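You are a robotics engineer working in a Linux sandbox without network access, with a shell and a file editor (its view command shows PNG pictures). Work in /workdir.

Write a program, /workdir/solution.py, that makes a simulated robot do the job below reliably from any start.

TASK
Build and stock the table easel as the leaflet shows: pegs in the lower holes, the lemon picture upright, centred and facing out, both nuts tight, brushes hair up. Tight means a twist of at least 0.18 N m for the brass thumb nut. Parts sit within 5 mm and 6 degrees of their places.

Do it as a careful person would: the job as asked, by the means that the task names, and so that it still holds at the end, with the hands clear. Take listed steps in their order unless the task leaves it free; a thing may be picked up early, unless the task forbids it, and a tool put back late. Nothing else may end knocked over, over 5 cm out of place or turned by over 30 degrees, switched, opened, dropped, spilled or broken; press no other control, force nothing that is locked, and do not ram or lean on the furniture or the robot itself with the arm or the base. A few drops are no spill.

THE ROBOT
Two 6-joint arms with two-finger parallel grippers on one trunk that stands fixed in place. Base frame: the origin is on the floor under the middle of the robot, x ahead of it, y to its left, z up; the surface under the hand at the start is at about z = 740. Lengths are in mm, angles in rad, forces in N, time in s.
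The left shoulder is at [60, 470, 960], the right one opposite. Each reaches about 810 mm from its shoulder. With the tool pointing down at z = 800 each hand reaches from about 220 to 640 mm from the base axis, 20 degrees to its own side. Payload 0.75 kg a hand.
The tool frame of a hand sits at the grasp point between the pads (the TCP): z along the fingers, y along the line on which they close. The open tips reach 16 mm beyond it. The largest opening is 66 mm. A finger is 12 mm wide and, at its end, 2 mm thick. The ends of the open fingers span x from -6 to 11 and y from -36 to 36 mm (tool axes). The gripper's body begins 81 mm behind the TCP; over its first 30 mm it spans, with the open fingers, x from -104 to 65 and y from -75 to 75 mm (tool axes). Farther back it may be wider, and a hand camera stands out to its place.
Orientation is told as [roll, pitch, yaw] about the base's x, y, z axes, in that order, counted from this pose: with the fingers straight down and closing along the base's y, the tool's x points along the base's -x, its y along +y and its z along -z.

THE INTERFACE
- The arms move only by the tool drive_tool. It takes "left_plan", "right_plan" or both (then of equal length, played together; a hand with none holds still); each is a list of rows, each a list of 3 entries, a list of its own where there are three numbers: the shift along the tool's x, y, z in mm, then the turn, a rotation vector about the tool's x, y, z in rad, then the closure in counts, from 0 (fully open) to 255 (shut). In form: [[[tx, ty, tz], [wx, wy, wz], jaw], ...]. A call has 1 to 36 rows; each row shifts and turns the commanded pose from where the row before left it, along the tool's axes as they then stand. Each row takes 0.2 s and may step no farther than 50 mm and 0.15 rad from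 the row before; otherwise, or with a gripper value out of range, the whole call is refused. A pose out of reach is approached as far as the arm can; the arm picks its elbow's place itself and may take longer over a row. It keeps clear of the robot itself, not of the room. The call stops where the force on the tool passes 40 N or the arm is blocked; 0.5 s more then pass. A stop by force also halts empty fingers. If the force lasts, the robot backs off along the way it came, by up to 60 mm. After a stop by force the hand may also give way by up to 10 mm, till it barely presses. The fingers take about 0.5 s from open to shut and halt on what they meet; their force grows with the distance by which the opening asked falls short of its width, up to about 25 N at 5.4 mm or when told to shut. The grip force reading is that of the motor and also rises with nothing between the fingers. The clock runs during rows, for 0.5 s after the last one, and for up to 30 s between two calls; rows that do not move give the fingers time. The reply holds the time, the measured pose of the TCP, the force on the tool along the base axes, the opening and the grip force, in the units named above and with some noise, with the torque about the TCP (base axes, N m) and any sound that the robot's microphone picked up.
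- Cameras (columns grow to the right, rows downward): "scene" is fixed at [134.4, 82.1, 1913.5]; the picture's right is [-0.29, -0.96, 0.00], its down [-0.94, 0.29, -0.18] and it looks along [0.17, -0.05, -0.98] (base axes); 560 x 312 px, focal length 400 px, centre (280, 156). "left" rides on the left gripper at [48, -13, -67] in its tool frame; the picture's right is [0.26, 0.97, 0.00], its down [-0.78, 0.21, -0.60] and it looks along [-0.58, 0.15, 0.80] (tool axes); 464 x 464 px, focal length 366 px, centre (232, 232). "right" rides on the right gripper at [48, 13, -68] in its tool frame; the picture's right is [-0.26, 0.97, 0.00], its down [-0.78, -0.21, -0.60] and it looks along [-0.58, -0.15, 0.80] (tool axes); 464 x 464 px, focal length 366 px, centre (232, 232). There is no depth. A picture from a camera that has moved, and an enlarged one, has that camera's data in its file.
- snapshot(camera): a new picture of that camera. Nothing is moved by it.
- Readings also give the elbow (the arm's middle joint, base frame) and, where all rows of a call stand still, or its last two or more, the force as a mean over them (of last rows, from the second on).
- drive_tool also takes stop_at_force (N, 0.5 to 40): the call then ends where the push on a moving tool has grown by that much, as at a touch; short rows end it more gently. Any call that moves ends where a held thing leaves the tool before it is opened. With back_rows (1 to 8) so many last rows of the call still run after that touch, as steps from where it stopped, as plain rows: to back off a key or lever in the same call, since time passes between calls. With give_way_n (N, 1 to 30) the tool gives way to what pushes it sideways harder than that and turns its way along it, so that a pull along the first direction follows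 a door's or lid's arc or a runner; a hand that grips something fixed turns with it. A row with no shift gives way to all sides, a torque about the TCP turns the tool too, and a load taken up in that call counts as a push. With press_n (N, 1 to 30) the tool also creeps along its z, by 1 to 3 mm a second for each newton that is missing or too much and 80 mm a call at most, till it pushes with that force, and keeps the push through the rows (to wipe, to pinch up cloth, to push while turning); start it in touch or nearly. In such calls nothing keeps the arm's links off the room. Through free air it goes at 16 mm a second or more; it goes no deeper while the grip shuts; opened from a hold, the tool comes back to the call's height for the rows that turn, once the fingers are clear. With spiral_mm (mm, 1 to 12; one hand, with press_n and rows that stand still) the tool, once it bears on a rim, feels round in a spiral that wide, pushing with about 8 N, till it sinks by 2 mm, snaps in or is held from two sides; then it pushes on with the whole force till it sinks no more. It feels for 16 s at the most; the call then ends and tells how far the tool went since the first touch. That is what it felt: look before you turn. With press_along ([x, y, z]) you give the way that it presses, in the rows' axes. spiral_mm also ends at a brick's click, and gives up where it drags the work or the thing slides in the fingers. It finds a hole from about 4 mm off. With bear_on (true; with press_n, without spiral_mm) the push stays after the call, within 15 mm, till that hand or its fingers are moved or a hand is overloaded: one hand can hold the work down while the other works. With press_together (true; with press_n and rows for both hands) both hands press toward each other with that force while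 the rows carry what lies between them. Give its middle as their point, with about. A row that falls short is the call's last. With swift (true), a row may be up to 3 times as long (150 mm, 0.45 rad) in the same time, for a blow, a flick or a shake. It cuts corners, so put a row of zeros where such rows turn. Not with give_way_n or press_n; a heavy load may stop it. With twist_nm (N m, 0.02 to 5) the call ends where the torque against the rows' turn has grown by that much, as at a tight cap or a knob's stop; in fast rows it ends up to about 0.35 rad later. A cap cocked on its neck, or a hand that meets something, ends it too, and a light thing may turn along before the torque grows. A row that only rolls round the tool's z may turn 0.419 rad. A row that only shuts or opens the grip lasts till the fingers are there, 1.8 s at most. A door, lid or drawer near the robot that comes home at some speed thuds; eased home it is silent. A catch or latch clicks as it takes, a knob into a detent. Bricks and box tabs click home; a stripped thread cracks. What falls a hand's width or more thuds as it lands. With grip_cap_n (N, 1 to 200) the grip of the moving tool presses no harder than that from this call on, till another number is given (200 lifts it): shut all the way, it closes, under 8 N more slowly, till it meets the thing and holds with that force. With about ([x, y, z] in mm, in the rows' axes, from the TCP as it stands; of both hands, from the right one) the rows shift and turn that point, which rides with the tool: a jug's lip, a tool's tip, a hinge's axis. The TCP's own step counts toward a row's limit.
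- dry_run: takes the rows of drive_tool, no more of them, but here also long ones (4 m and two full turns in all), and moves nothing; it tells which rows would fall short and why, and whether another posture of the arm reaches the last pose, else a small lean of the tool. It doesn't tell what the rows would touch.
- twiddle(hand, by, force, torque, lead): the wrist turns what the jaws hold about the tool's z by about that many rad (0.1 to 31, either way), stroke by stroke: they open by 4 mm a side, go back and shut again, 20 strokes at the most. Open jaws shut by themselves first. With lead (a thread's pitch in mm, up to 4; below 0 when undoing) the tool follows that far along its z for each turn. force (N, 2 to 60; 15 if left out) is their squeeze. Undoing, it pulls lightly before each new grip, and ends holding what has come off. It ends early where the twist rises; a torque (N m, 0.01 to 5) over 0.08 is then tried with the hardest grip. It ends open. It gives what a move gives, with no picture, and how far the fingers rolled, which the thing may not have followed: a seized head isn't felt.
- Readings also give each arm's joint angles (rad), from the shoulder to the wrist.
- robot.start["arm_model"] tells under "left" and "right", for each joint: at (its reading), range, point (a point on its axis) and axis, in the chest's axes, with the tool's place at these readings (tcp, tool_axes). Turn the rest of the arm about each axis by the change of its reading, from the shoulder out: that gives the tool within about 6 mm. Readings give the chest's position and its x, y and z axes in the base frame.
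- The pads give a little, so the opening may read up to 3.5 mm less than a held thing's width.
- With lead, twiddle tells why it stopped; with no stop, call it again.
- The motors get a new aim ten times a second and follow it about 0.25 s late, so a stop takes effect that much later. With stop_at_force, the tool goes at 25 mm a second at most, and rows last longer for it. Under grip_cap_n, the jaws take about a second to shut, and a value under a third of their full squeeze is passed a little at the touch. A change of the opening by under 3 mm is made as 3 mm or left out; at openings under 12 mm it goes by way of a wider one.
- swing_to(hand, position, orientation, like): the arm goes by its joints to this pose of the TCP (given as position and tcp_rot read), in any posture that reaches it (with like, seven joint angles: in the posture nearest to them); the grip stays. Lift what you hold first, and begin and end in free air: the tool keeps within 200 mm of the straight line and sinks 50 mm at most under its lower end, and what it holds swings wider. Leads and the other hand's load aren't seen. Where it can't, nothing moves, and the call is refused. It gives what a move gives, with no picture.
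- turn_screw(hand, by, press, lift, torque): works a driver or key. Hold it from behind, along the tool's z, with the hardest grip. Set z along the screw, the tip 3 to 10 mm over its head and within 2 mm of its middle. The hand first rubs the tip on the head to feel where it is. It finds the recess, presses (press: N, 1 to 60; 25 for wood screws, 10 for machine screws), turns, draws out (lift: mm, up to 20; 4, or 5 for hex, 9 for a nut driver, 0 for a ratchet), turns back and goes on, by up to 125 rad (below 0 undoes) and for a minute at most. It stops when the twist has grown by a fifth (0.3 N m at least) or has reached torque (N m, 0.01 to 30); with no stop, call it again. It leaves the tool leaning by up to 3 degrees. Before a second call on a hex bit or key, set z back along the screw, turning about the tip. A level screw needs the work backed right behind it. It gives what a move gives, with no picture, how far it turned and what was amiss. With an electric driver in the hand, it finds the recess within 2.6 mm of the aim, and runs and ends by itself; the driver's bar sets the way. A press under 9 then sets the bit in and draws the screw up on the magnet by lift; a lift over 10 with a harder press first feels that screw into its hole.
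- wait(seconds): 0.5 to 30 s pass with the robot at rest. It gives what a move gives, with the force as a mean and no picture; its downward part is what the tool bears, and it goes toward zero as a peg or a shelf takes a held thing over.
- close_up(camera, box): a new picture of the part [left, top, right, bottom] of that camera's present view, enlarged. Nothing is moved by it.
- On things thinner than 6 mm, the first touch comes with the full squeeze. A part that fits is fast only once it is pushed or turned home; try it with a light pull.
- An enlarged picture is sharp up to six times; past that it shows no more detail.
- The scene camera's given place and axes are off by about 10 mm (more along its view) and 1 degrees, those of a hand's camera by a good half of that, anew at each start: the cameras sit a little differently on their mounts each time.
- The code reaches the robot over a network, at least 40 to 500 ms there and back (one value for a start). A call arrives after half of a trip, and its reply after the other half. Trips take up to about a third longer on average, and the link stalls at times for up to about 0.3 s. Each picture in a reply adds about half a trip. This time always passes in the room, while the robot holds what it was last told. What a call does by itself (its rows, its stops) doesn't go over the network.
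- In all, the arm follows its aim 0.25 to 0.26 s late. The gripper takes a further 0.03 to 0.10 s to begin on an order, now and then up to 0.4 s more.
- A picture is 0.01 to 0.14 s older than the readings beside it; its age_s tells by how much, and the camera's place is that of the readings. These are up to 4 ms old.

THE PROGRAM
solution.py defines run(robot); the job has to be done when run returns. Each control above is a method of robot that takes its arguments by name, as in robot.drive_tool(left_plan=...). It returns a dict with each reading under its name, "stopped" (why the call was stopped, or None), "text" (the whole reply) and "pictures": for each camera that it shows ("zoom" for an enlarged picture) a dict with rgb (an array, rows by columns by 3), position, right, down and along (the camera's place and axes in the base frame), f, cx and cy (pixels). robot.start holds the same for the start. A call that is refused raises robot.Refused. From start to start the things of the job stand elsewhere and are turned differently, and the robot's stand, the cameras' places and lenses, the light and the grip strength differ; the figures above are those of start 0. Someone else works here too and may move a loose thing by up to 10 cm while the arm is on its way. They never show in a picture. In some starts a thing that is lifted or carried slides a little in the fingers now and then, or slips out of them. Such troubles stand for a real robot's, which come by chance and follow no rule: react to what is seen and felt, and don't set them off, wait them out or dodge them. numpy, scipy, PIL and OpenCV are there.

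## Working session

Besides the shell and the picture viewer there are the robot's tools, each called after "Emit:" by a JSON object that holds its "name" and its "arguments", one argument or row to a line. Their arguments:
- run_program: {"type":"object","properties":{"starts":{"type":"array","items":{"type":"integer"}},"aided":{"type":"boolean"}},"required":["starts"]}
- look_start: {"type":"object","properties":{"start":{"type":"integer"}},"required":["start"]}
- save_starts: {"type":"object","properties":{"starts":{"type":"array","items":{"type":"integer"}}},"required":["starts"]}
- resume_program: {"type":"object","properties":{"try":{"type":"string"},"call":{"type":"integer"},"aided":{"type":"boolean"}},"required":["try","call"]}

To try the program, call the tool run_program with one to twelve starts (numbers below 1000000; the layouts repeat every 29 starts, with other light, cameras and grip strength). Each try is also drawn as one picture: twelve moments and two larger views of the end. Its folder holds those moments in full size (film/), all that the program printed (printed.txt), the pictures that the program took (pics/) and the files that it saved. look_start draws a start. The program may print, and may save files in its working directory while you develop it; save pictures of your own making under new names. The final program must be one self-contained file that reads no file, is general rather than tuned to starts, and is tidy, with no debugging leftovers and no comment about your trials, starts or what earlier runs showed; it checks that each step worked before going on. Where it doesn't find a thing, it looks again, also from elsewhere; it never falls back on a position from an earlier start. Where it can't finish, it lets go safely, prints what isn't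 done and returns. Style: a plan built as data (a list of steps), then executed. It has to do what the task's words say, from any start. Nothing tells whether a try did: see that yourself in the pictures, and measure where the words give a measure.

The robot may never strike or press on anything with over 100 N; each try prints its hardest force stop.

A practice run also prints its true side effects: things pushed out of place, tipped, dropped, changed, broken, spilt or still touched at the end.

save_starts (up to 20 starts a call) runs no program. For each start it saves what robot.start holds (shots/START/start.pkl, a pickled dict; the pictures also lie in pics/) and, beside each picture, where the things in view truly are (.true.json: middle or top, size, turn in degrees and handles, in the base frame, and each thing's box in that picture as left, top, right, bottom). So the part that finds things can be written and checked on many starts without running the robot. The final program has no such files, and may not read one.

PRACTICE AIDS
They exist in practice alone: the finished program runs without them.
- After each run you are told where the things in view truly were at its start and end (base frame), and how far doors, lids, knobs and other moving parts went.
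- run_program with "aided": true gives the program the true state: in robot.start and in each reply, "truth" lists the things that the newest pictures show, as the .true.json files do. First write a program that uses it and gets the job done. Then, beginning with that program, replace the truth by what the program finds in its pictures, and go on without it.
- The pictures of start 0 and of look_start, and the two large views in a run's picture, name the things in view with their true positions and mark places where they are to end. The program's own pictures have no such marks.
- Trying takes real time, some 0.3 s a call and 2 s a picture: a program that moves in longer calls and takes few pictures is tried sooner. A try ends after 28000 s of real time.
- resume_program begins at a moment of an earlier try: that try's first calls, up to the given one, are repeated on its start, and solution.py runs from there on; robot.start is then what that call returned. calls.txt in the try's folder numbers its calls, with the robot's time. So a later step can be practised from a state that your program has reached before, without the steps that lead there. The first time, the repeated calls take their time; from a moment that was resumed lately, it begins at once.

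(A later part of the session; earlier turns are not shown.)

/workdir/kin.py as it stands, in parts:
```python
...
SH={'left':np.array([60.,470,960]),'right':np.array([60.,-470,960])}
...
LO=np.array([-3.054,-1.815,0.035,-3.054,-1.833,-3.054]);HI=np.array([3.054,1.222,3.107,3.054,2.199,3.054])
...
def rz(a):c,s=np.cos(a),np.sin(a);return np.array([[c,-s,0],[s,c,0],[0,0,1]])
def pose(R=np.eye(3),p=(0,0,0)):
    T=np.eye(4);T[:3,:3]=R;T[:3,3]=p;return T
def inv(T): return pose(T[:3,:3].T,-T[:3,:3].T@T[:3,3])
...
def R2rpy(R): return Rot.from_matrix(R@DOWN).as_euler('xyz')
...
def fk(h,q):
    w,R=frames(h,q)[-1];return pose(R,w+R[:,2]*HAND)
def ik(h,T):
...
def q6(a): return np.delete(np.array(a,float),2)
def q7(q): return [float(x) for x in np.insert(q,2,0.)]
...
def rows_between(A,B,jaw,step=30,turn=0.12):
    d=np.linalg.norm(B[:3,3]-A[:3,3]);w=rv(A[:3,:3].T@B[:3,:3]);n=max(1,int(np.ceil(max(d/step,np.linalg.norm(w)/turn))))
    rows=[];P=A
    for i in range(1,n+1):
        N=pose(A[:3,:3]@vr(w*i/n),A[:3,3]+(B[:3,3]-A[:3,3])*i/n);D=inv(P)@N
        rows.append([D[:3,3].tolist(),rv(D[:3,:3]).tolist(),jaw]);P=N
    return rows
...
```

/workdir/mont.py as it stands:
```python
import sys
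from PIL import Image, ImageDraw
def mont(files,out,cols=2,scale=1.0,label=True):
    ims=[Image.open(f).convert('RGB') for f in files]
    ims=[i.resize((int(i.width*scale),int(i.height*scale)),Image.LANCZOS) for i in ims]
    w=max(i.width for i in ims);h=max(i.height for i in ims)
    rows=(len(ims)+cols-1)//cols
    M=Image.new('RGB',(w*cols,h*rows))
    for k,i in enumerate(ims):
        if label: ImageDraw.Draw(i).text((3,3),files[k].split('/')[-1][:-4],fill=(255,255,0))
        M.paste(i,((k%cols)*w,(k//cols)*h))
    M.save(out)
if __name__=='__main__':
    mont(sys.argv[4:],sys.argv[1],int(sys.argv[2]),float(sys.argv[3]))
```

```bash
cd /workdir; cat > dev.py <<'E'
import numpy as np,pickle
from kin import *
np.set_printoptions(precision=3,suppress=True,linewidth=200)
def camX(h):
    s=1 if h=='left' else -1
    R=np.array([[.257*s,.966,0],[-.775,.206*s,-.598],[-.578,.154*s,.802]]).T
    u,_,v=np.linalg.svd(R);return pose(u@v,[47.5,-12.6*s,-67.4])
def look_pose(h,target,dirv,dist,q0):
    d=np.array(dirv,float);d/=np.linalg.norm(d);best=None
    a=np.cross(d,[0.3,1,0.1]);a/=np.linalg.norm(a);R=np.array([a,np.cross(d,a),d]).T
    for roll in np.arange(0,6.28,0.1):
        T=pose(R@rz(roll),np.array(target)-d*dist)@inv(camX(h))
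        for q in ik(h,T):
            body=np.array([T@[x,y,z,1] for x in(-104,65) for y in(-75,75) for z in(-81,-200)])
            c=np.abs(q-q0).sum()*0.2+abs(q[3])+3*max(0,0.3-min((q-LO).min(),(HI-q).min()))+max(0,930-body[:,2].min())*0.05
            if best is None or c<best[0]:best=(c,T,q)
    return best
def swing(robot,h,T,q):
    return robot.swing_to(hand=h,position=T[:3,3].tolist(),orientation=R2rpy(T[:3,:3]).tolist(),like=q7(q))
E
cat > solution.py <<'E'
import sys;sys.path.insert(0,'/workdir')
from dev import *
def run(robot):
    log=[];q={h:q6(robot.start[h+'_joint angles']) for h in SH}
    for h in SH:
        qq=np.array([-0.9,-0.5,1.7,0,1.5,0]);swing(robot,h,fk(h,qq),qq);q[h]=qq
    for box in ([195,65,325,160],[85,150,175,225],[135,105,215,200],[315,25,425,105],[315,85,400,165]):
        r=robot.close_up(camera='scene',box=box);log.append(('scene',None,None,r['pictures']['zoom']))
    V=[('left',[480,100,790],[0,0,-1],300),('left',[480,170,790],[0.3,0,-1],190),('left',[464,50,770],[1,0,-1],330),('left',[464,50,770],[0.5,-1,-1],330),
       ('left',[320,305,750],[0.1,0,-1],190),('left',[500,305,750],[0.1,0,-1],190),('left',[280,305,750],[1,-.3,-1],220),
       ('left',[369,493,750],[0,0,-1],260),('left',[300,460,750],[1,0.55,-1],220),('left',[394,390,750],[0,0,-1],230),('left',None,0,0),
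       ('right',[464,-70,770],[0,0,-1],220),('right',[464,-70,770],[0.5,0.5,-1],250),('right',[360,-188,750],[0,0,-1],280),('right',[300,-188,750],[1,0,-1],240),
       ('right',[471,-458,760],[1,0,-.8],220),('right',[299,-487,748],[0.5,0,-1],190),('right',[416,-360,820],[1,0,-.6],300),('right',[517,-252,800],[0.2,1,-1.3],330),('right',[292,-23,770],[0.3,1,-1.3],220),('right',[300,-276,770],[0.5,.5,-1],220)]
    for h,t,d,dist in V:
        if t is None:
            qq=np.array([-0.9,-0.5,1.7,0,1.5,0]);swing(robot,h,fk(h,qq),qq);q[h]=qq;continue
        b=look_pose(h,t,d,dist,q[h])
        if b is None: print('no',t);continue
        try:
            Tn=fk(h,q[h]);up=max(0,1000-Tn[2,3])
            if up>0: robot.drive_tool(**{h+'_plan':rows_between(Tn,pose(Tn[:3,:3],Tn[:3,3]+[0,0,up]),0)})
            T=b[1];Tu=pose(T[:3,:3],[T[0,3],T[1,3],max(T[2,3],1000)])
            if not ik(h,Tu): Tu=T
            r=swing(robot,h,Tu,b[2]);r=robot.drive_tool(**{h+'_plan':rows_between(Tu,T,0)});q[h]=b[2]
        except robot.Refused as e: print('refused',t,e);continue
        p=robot.snapshot(camera=h)['pictures'][h];log.append((h,q6(r[h+'_joint angles']),r[h+'_force'],p))
        p=robot.close_up(camera=h,box=[145,145,319,319])['pictures']['zoom'];log.append((h,q6(r[h+'_joint angles']),r[h+'_force'],p))
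        print(len(log),t,b[2],b[1][:3,3],r['stopped'])
    pickle.dump(log,open('geo0.pkl','wb'))
E
```

```text
(no output)
```

Emit:
{"name": "run_program", "arguments": {
  "starts": [0],
  "aided": true
}}

```text
start 0: the program ran to its end; ended at 130 s after 105 calls; force stops 0; side effects: none; picture: runs/005_start0/film.png
truly, at the start (base frame, mm): easel upright middle [400.0, 275.0, 747.0], turned -90.0 degrees; ledge peg middle [596.0, -169.0, 763.0], turned 23.0 degrees; easel upright middle [408.0, 334.0, 747.0], turned -88.0 degrees; ledge peg middle [471.0, -458.0, 763.0], turned -23.0 degrees; canvas ledge middle [369.0, 493.0, 750.0], turned 29.0 degrees; small lemon canvas middle [517.0, -252.0, 811.0], turned -82.0 degrees; canvas clamp middle [360.0, -188.0, 750.0], turned 2.0 degrees; easel head rail middle [394.0, 390.0, 747.0], turned 0.0 degrees; teal water cup middle [292.0, -23.0, 768.0], turned 88.0 degrees; little yellow pot middle [317.0, 138.0, 760.0], turned 114.0 degrees; little green pot middle [300.0, -276.0, 760.0], turned 164.0 degrees; short red brush middle [420.0, -382.0, 819.0], turned -79.0 degrees; short blue brush middle [412.0, -342.0, 819.0], turned -79.0 degrees; brass thumb nut middle [249.0, 67.0, 748.0], turned -99.0 degrees; brass thumb nut middle [299.0, -487.0, 748.0], turned -147.0 degrees; easel base middle [464.0, 50.0, 767.0], turned -90.0 degrees
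truly, at the end (base frame, mm): easel upright middle [400.0, 275.0, 747.0], turned -90.0 degrees; ledge peg middle [596.0, -169.0, 763.0], turned 23.0 degrees; easel upright middle [408.0, 334.0, 747.0], turned -88.0 degrees; ledge peg middle [471.0, -458.0, 763.0], turned -23.0 degrees; canvas ledge middle [369.0, 493.0, 750.0], turned 29.0 degrees; small lemon canvas middle [517.0, -252.0, 811.0], turned -82.0 degrees; canvas clamp middle [360.0, -188.0, 750.0], turned 2.0 degrees; easel head rail middle [394.0, 390.0, 747.0], turned 0.0 degrees; teal water cup middle [292.0, -23.0, 768.0], turned 88.0 degrees; little yellow pot middle [317.0, 138.0, 760.0], turned 114.0 degrees; little green pot middle [300.0, -276.0, 760.0], turned 164.0 degrees; short red brush middle [420.0, -382.0, 819.0], turned -79.0 degrees; short blue brush middle [412.0, -342.0, 819.0], turned -79.0 degrees; brass thumb nut middle [249.0, 67.0, 748.0], turned -99.0 degrees; peg holder middle [409.0, -323.0, 752.0], turned -79.0 degrees; canvas holder middle [517.0, -252.0, 752.0], turned -82.0 degrees
7 [480, 100, 790] [0.696 0.31  1.465 0.111 0.733 2.698] [ 480.647   99.372 1006.592] None
9 [480, 170, 790] [0.637 0.848 0.842 0.052 1.818 0.113] [448.533 170.217 891.845] None
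11 [464, 50, 770] [ 1.172  0.542  1.198 -0.243  1.537  0.66 ] [289.027  50.278 943.76 ] None
13 [464, 50, 770] [ 0.666  0.112  1.88   0.011  0.927 -0.814] [381.611 214.967 933.726] None
15 [320, 305, 750] [ 0.578  0.393  1.857  0.01   1.446 -0.157] [308.581 305.381 855.981] None
17 [500, 305, 750] [ 0.361  0.899  0.919  0.016  1.869 -0.177] [488.522 305.211 855.975] None
19 [280, 305, 750] [ 0.911 -0.354  2.754 -0.134  0.595  0.498] [184.899 333.443 843.834] None
21 [369, 493, 750] [-0.087  0.354  1.68   0.021  1.748 -0.229] [368.112 492.847 926.592] None
23 [300, 460, 750] [ 0.596 -0.418  2.83  -0.299  0.624  1.112] [209.511 410.124 839.343] None
25 [394, 390, 750] [ 0.246  0.498  1.552 -0.02   1.732 -0.289] [393.122 390.205 896.592] None
27 [464, -70, 770] [0.754 0.45  1.597 0.167 0.463 2.631] [464.609 -69.335 906.592] None
29 [464, -70, 770] [ 0.777  0.481  1.406  0.006  1.28  -0.263] [ 395.432 -138.493  905.502] None
31 [360, -188, 750] [ 0.899  0.597  1.202 -0.321  1.9   -0.799] [ 359.821 -188.883  946.592] None
33 [300, -188, 750] [ 1.223  0.031  2.271 -0.18   0.762  1.136] [ 188.64  -187.898  860.094] None
35 [471, -458, 760] [ 0.025 -0.022  2.432  0.048  0.475 -0.24 ] [ 363.78  -457.913  844.628] None
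37 [299, -487, 748] [-0.018 -0.107  2.528 -0.087  0.896 -0.311] [ 250.526 -487.053  842.936] None
39 [416, -360, 820] [ 0.606 -0.797  2.728 -0.045  0.717  0.664] [ 229.862 -359.589  930.748] None
41 [517, -252, 800] [ 0.16   0.004  1.855 -0.006  0.845 -2.061] [ 487.599 -401.896  993.585] None
43 [292, -23, 770] [ 1.062  0.322  1.773 -0.019  1.006 -0.501] [ 267.214 -105.593  875.935] None
45 [300, -276, 770] [ 0.642 -0.2    2.436  0.002  0.932 -0.398] [ 243.68  -332.245  881.007] None
```

```bash
cd /workdir; ls runs/005_start0/ runs/005_start0/pics | head -30; P=runs/005_start0/pics; L=($(ls $P/*.png | tail -n +4)); python3 mont.py v/a.png 2 1.5 ${L[@]:0:5};  python3 mont.py v/b.png 4 1 ${L[@]:5:12}; python3 mont.py v/c.png 4 1 ${L[@]:17:12};  python3 mont.py v/d.png 4 1 ${L[@]:29:16}
```

```text
runs/005_start0/:
calls.txt
film
film.png
geo0.pkl
pics
printed.txt
solution.py

runs/005_start0/pics:
000_left.json
000_left.png
000_right.json
000_right.png
000_scene.json
000_scene.png
004_zoom.json
004_zoom.png
005_zoom.json
005_zoom.png
006_zoom.json
006_zoom.png
007_zoom.json
007_zoom.png
008_zoom.json
008_zoom.png
012_left.json
012_left.png
013_zoom.json
013_zoom.png
```

View /workdir/v/a.png

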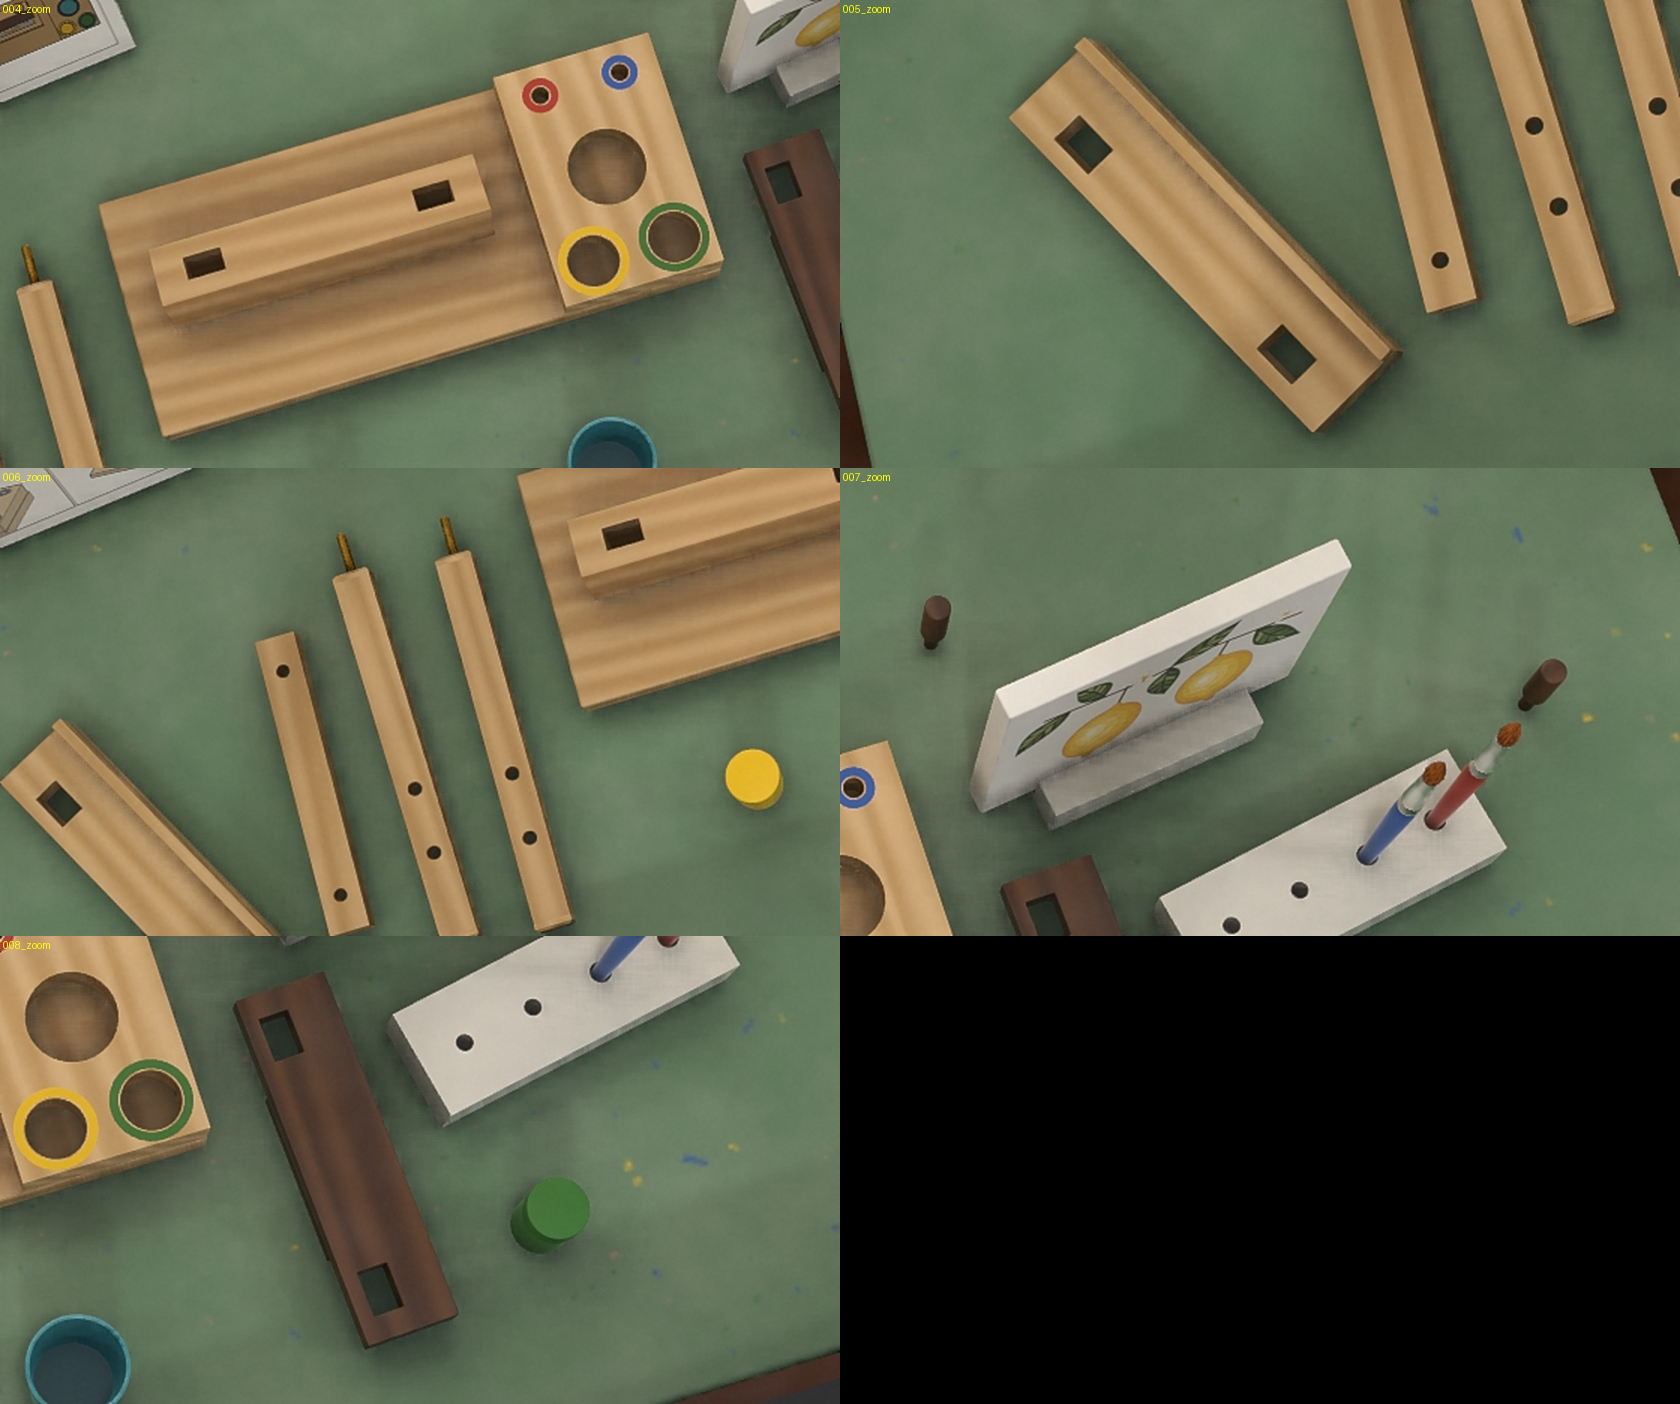

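View /workdir/v/b.png

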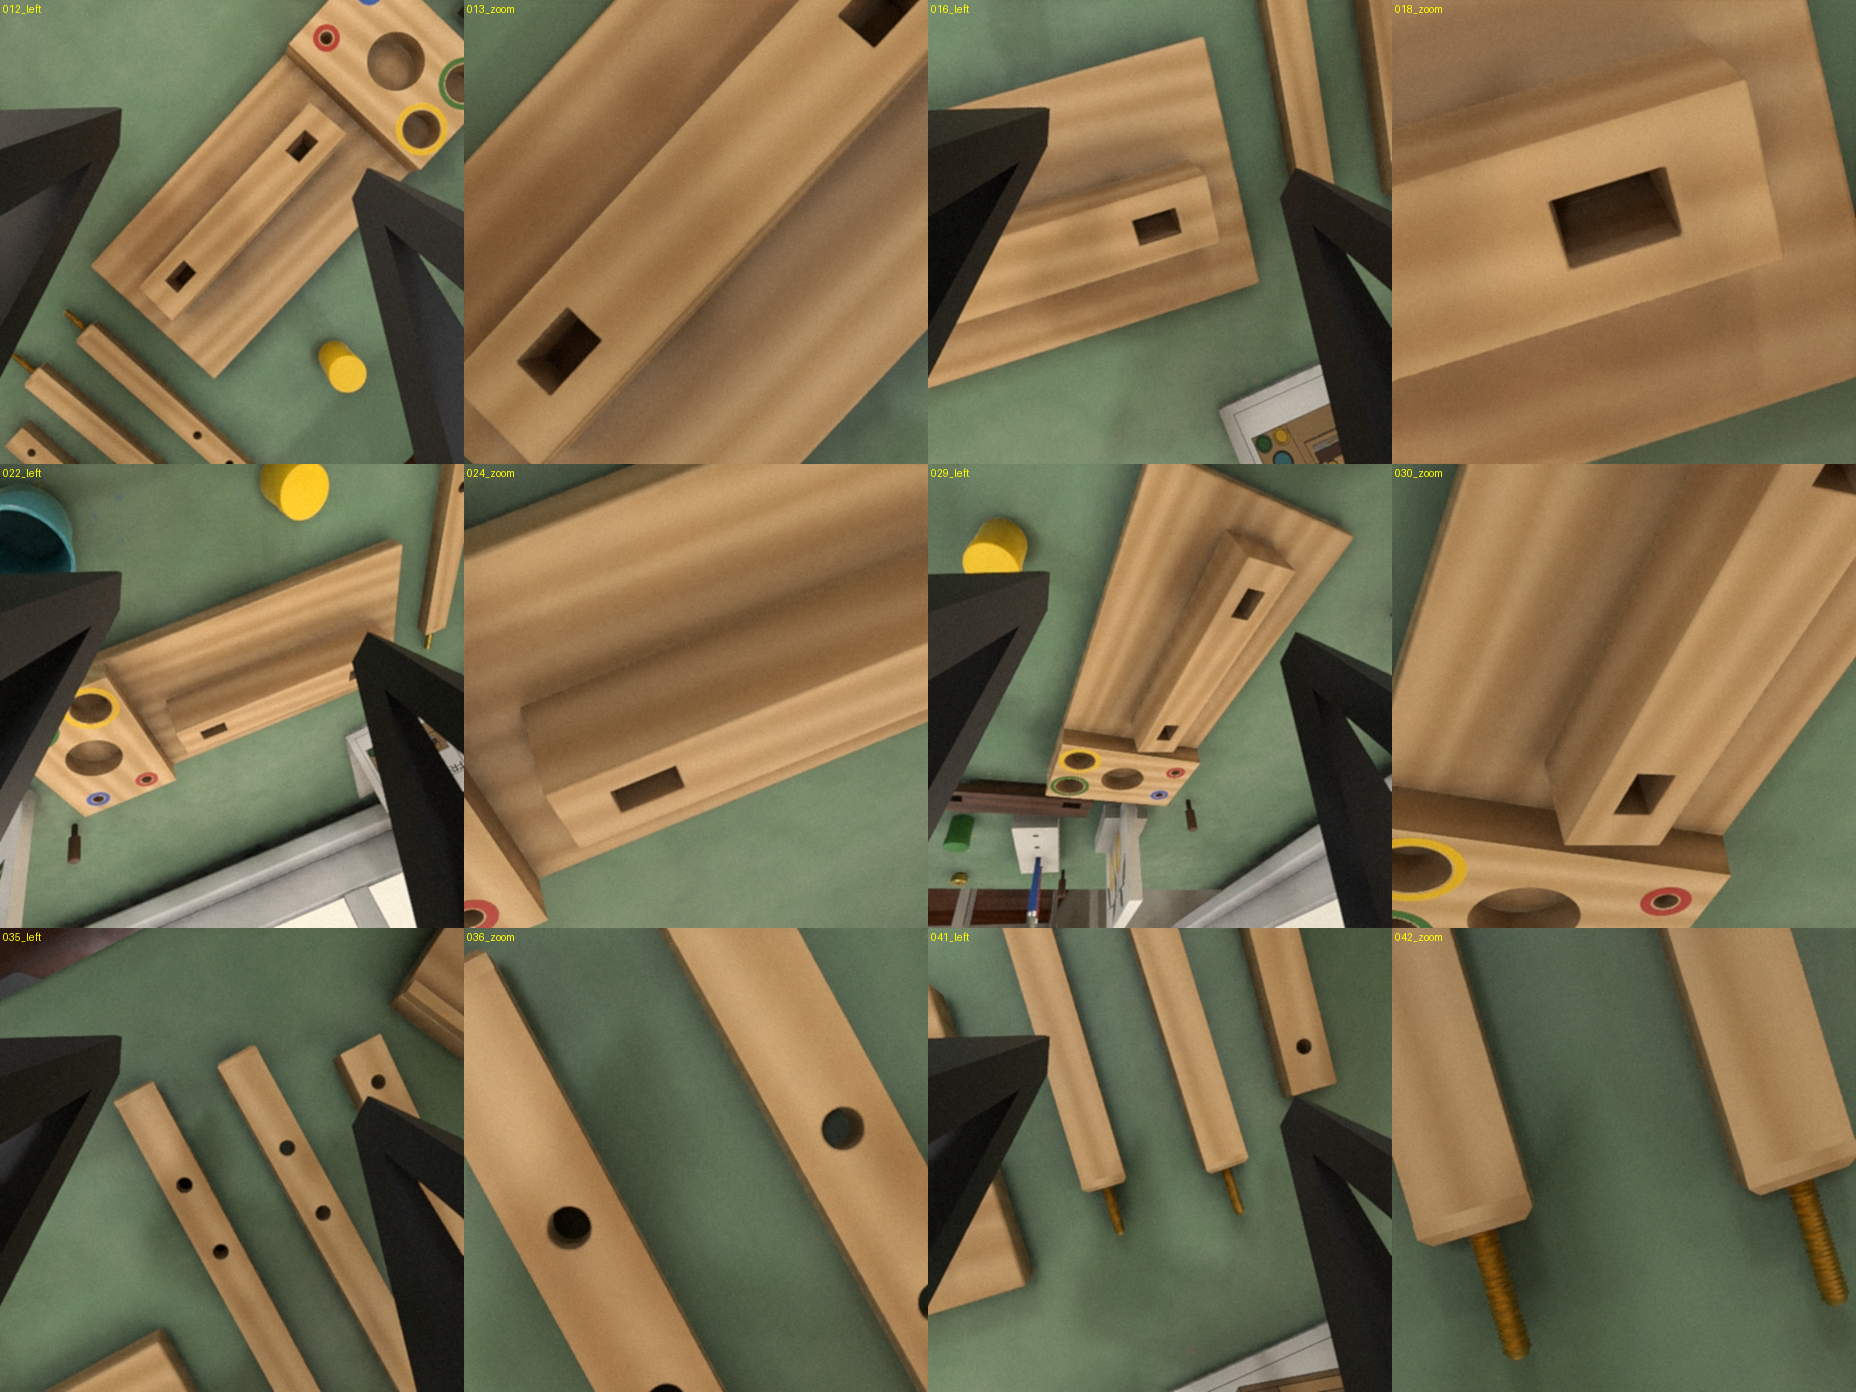

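View /workdir/v/c.png

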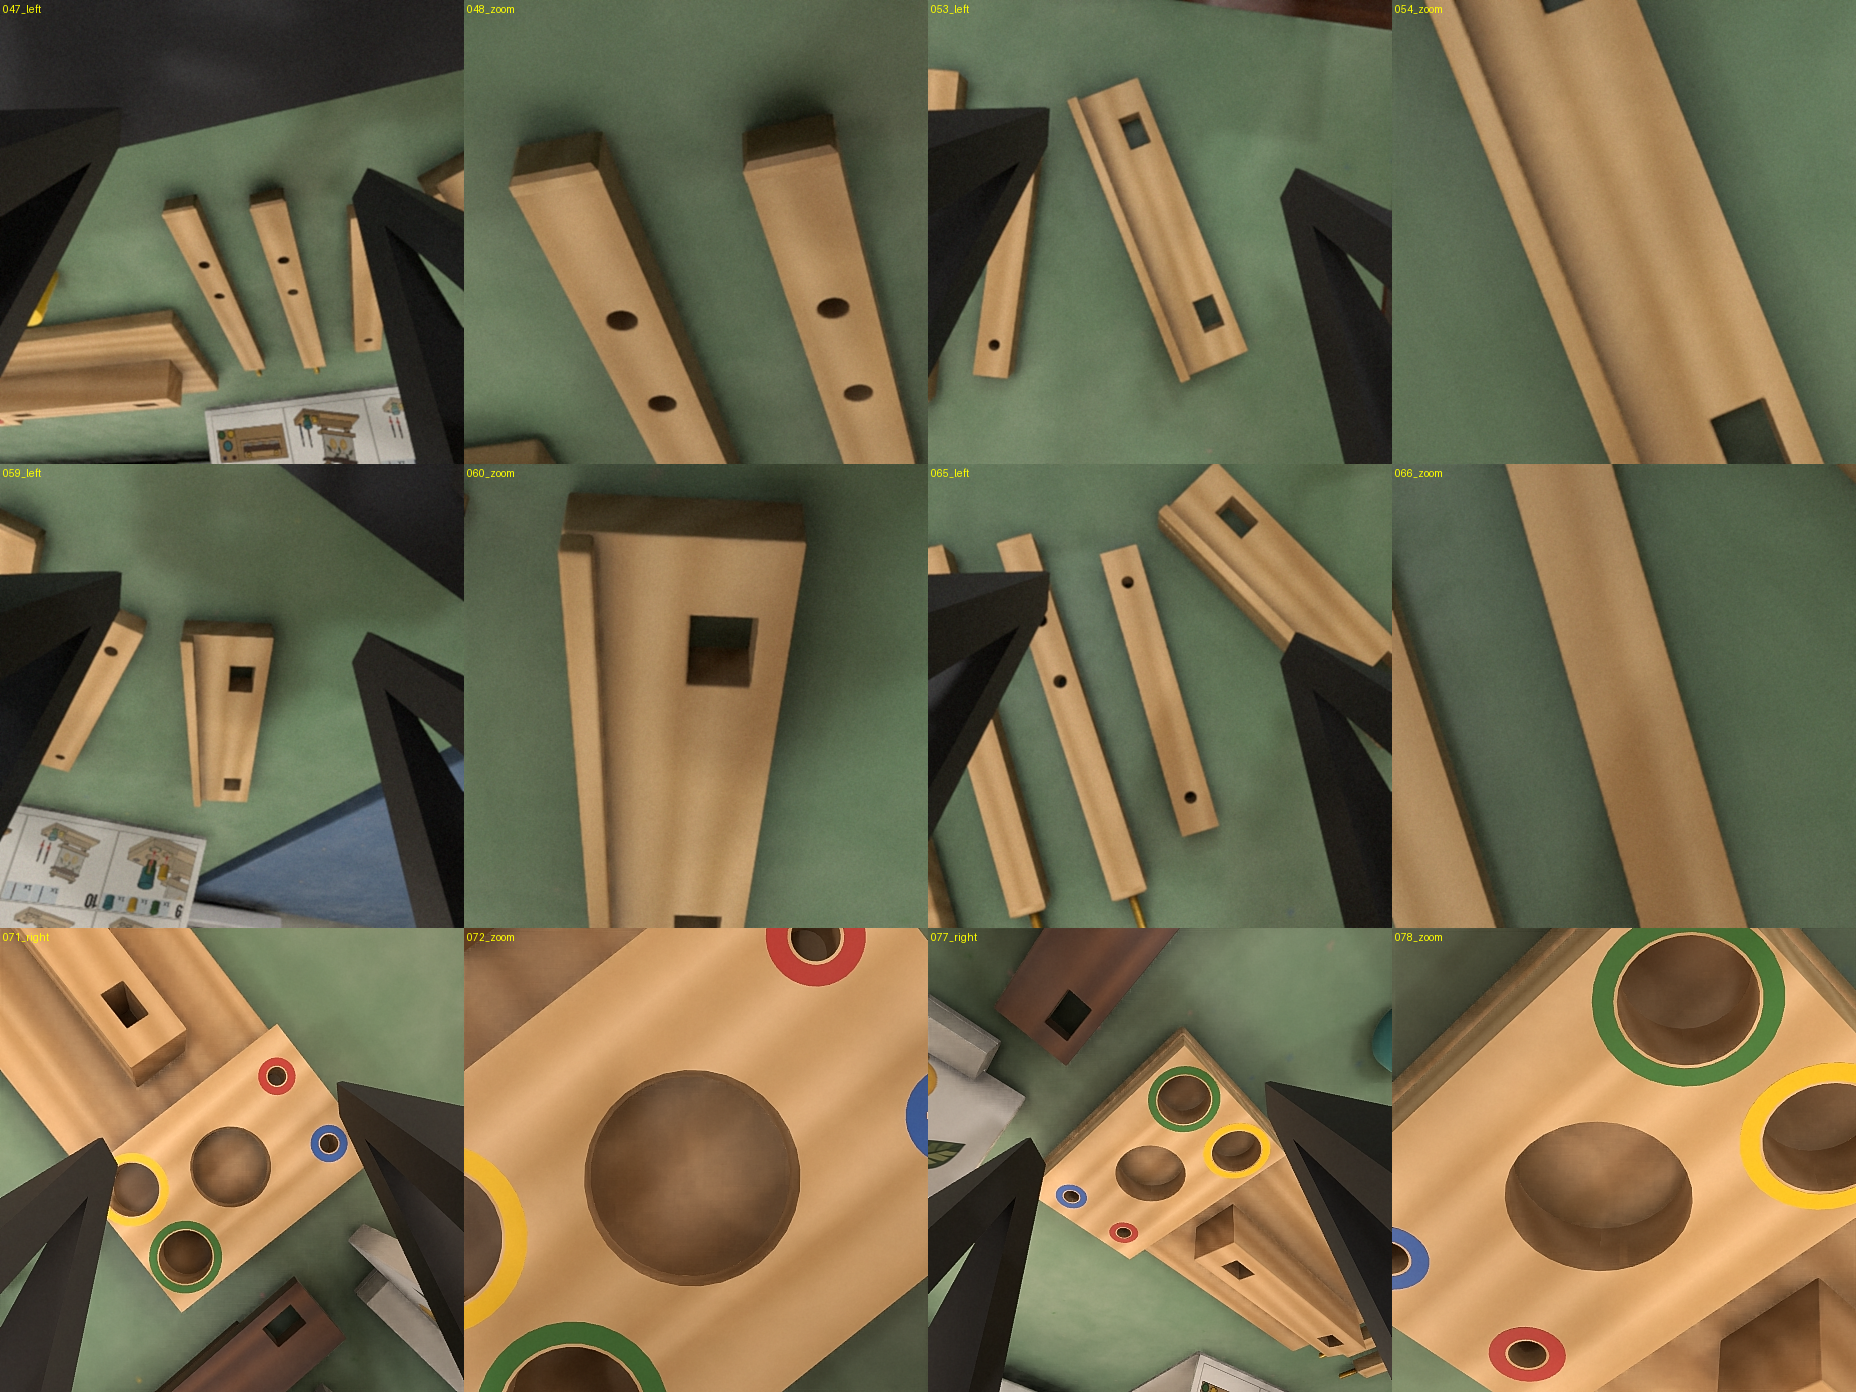

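View /workdir/v/d.png

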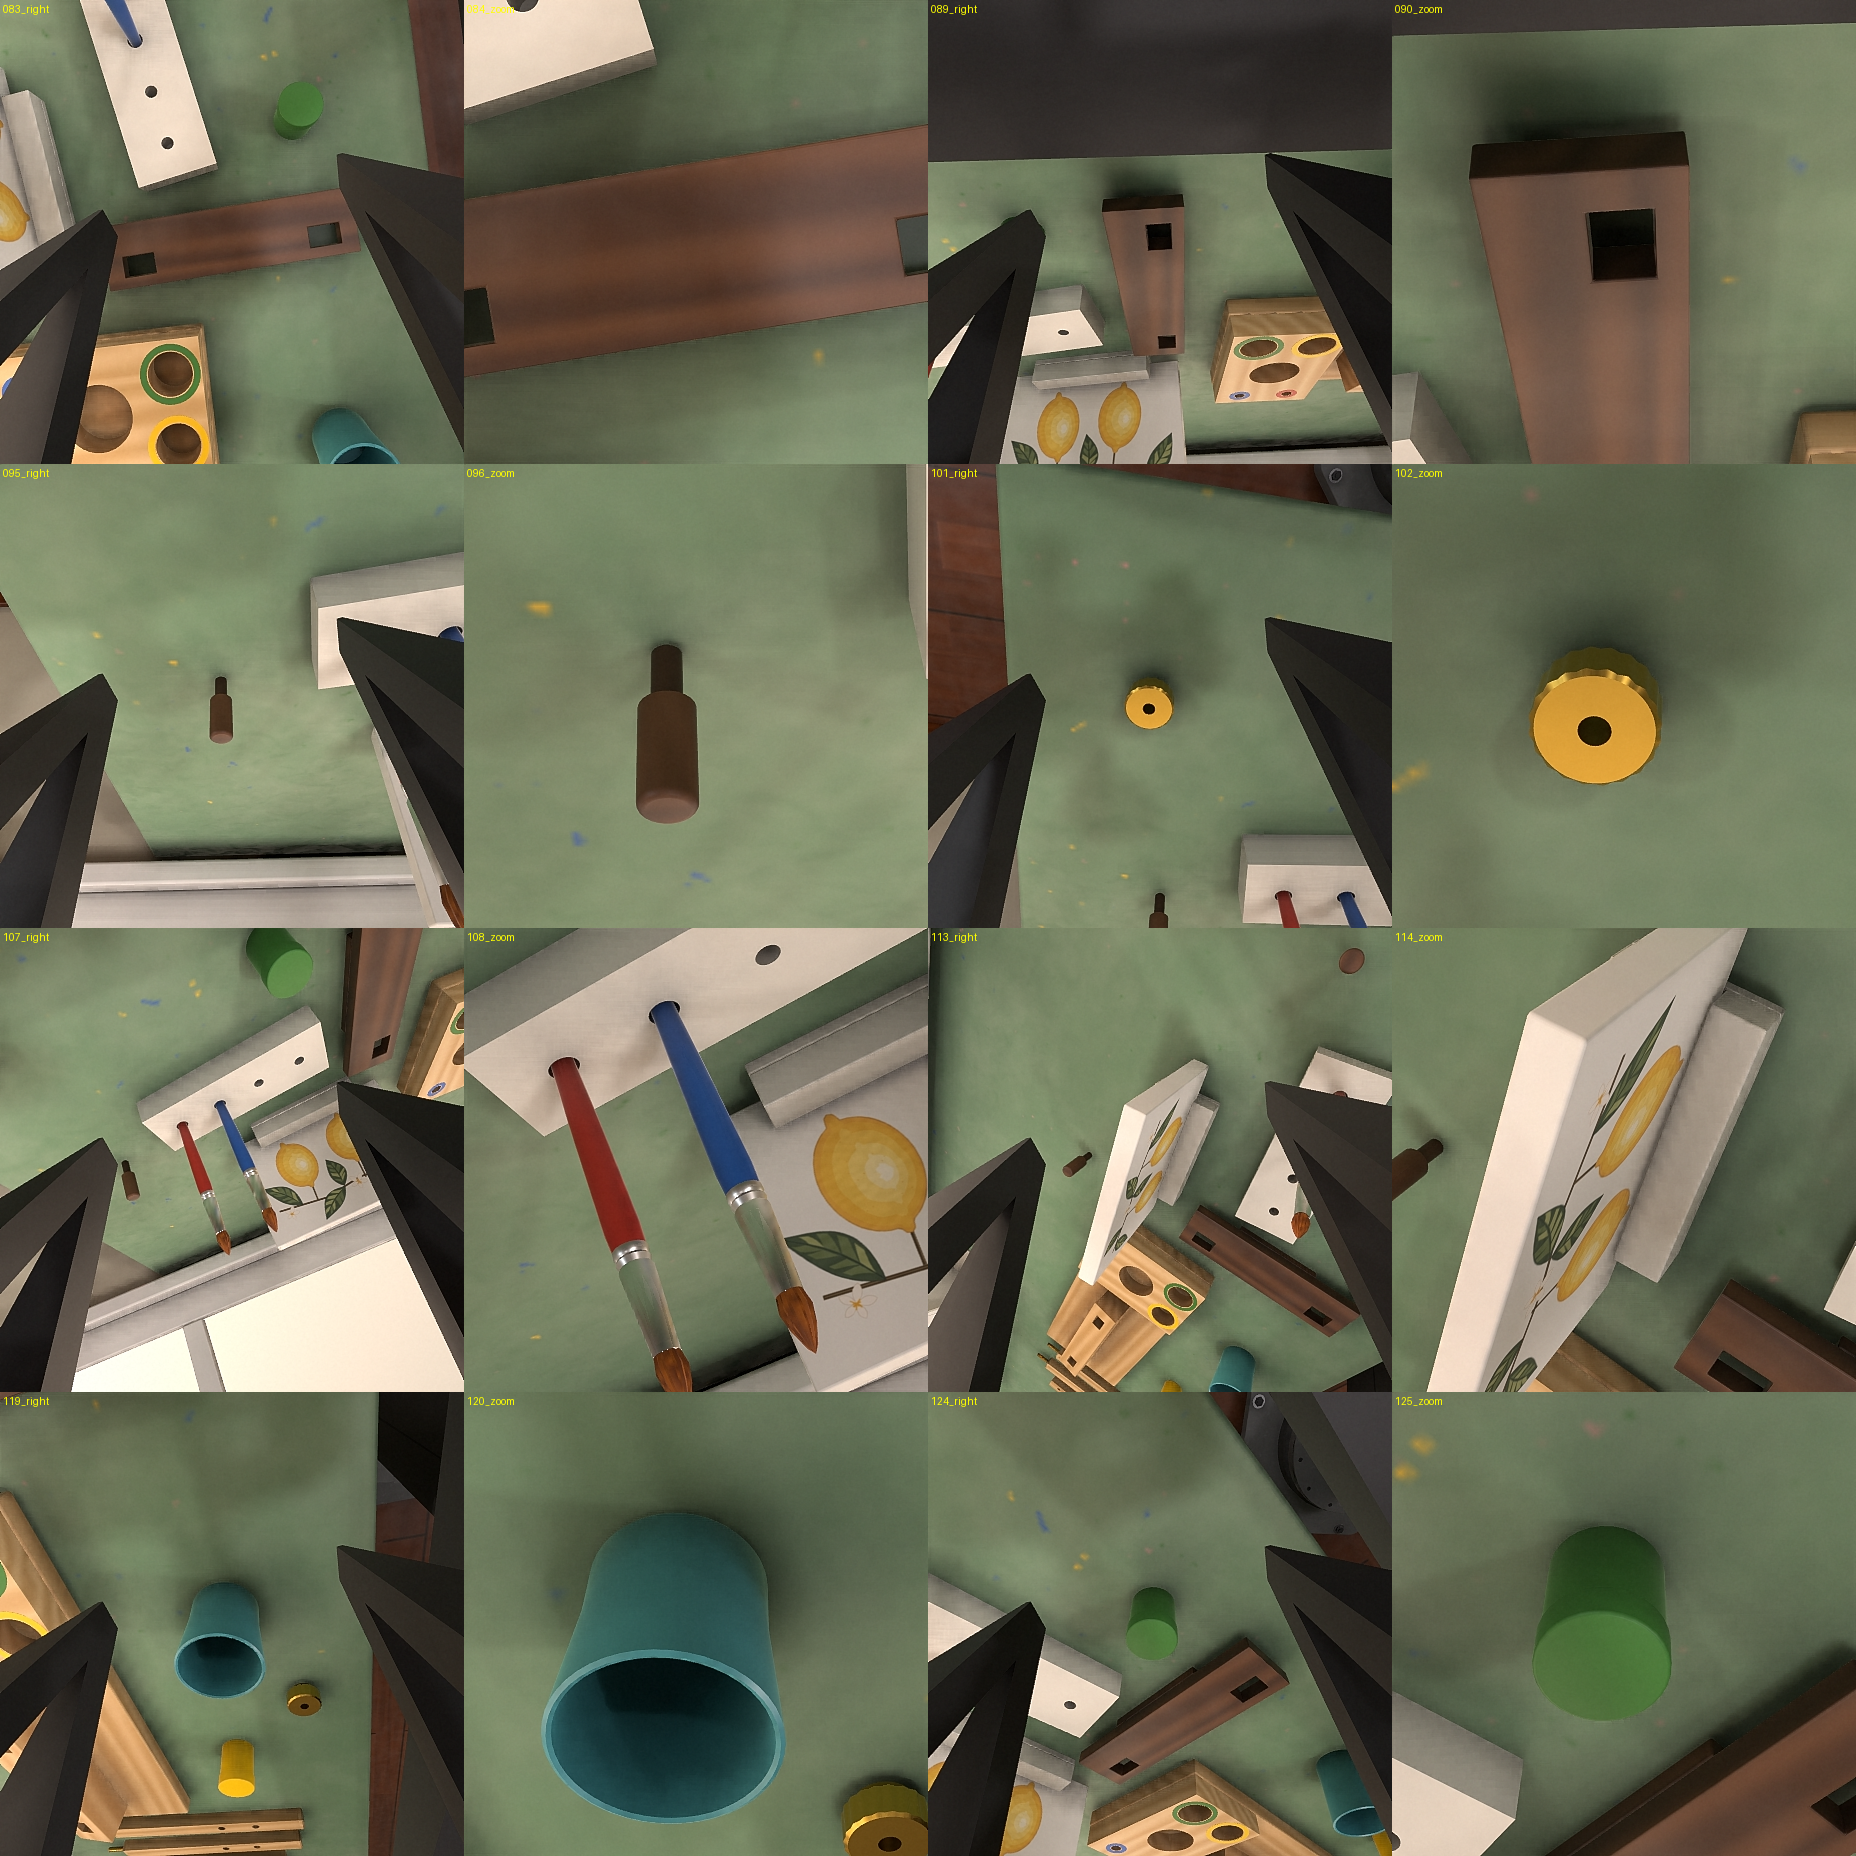

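```bash
cd /workdir
python3 - <<'E'
import pickle,numpy as np
L=pickle.load(open('runs/005_start0/geo0.pkl','rb'))
def bp(p,u,v,z):
    d=p['along']+p['right']*(u-p['cx'])/p['f']+p['down']*(v-p['cy'])/p['f'];return p['position']+d*(z-p['position'][2])/d[2]
def show(i,pts,off=(0,0),o=0):
    for n,(u,v,z) in pts.items(): print(n,np.round(bp(L[i][3],(u-off[0])/1.5,(v-off[1])/1.5,z)-o,1))
o=(bp(L[0][3],99/1.5,205/1.5,752)+bp(L[0][3],722/1.5,272/1.5,752))/2;o[2]=740;print(o)
show(0,dict(plateRL=(99,205,752),plateFL=(165,437,752),barRL=(149,250,794),barFL=(165,305,794),barRR=(473,154,794),barFR=(490,208,794),sL=(204,263,794),sL0=(183,257,794),sL1=(226,270,794),sR=(433,196,794),tRL=(493,77,776),tRR=(649,33,776),tFR=(723,259,776),tFL=(566,306,776),red=(540,95,776),blue=(619,72,776),cup=(607,166,776),cupE=(646,166,776),yel=(594,261,776),yelE=(620,261,776),yelO=(629,261,776),grn=(674,236,776)),o=o)
print('ledge');show(1,dict(a=(1009,117,752),b=(1314,432,752),lipA=(1086,38,761),lipAi=(1074,50,761),lipB=(1398,350,761),h1=(1084,145,752),h2=(1287,354,752),h1a=(1055,137,752),h1b=(1081,115,752),h1c=(1113,149,752),rail=(1440,260,754),railE=(1452,305,754),u1=(1534,126,754),u2=(1558,206,754),uf=(1592,319,754)),(840,0))
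print('rail');show(2,dict(h1=(283,671,754),h2=(341,895,754),e=(275,637,754),u1=(512,773,754),u2=(529,838,754),uf=(553,926,754),ut=(453,555,754),us=(445,517,747)),(0,468))
print('clamp');show(4,dict(a=(235,1001,760),b=(324,972,760),c=(458,1314,760),d=(368,1346,760),h1=(281,1035,760),h2=(380,1289,760),h1a=(258,1018,760),h1b=(290,1009,760),h1c=(304,1052,760),la=(266,1100,740),lb=(327,1258,740)),(0,936))
E
```

```text
[485.64033343  44.87336882 740.        ]
plateRL [ 76.  176.4  12. ]
plateFL [-76.  175.3  12. ]
barRL [ 25.2 150.2  54. ]
barFL [ -9.8 149.9  54. ]
barRR [ 26.3 -49.5  54. ]
barFR [ -8.7 -49.5  54. ]
sL [  8.1 121.3  54. ]
sL0 [ 15.3 132.1  54. ]
sL1 [  0.2 110.   54. ]
sR [  8.2 -19.3  54. ]
tRL [ 75.8 -76.6  36. ]
tRR [  75.1 -176.1   36. ]
tFR [ -74.2 -175.    36. ]
tFL [-74.5 -76.6  36. ]
red [  56.4 -100.6   36. ]
blue [  56.5 -151.    36. ]
cup [   1.5 -126.    36. ]
cupE [  -5.4 -148.6   36. ]
yel [ -52.9 -100.8   36. ]
yelE [ -57.4 -115.7   36. ]
yelO [ -59.  -120.9   36. ]
grn [ -52.1 -151.3   36. ]
ledge
a [467.6 564.8 752. ]
b [282.9 461.1 752. ]
lipA [491.4 518.7 761. ]
lipAi [487.4 525.3 761. ]
lipB [306.7 412.7 761. ]
h1 [444.3 533.9 752. ]
h2 [321.3 464.9 752. ]
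h1a [452.  546.1 752. ]
h1b [458.7 532.2 752. ]
h1c [438.5 521.3 752. ]
rail [342.6 386.2 754. ]
railE [320.7 385.9 754. ]
u1 [391. 329. 754.]
u2 [351.1 327.5 754. ]
uf [295.5 325.4 754. ]
rail
h1 [483.8 387.1 754. ]
h2 [342.4 385.9 754. ]
e [505.6 386.8 754. ]
u1 [383.5 271.1 754. ]
u2 [342.8 271.3 754. ]
uf [288.4 271.1 754. ]
ut [523.9 271.4 754. ]
us [551.  271.2 747. ]
clamp
a [ 475.3 -166.5  760. ]
b [ 476.8 -215.4  760. ]
c [ 286.  -222.5  760. ]
d [ 283.6 -173.9  760. ]
h1 [ 451.  -183.4  760. ]
h2 [ 309.6 -189.1  760. ]
h1a [ 463.1 -175.   760. ]
h1b [ 462.9 -192.3  760. ]
h1c [ 438.9 -191.9  760. ]
la [ 425.2 -169.4  740. ]
lb [ 336. -173.  740.]
```

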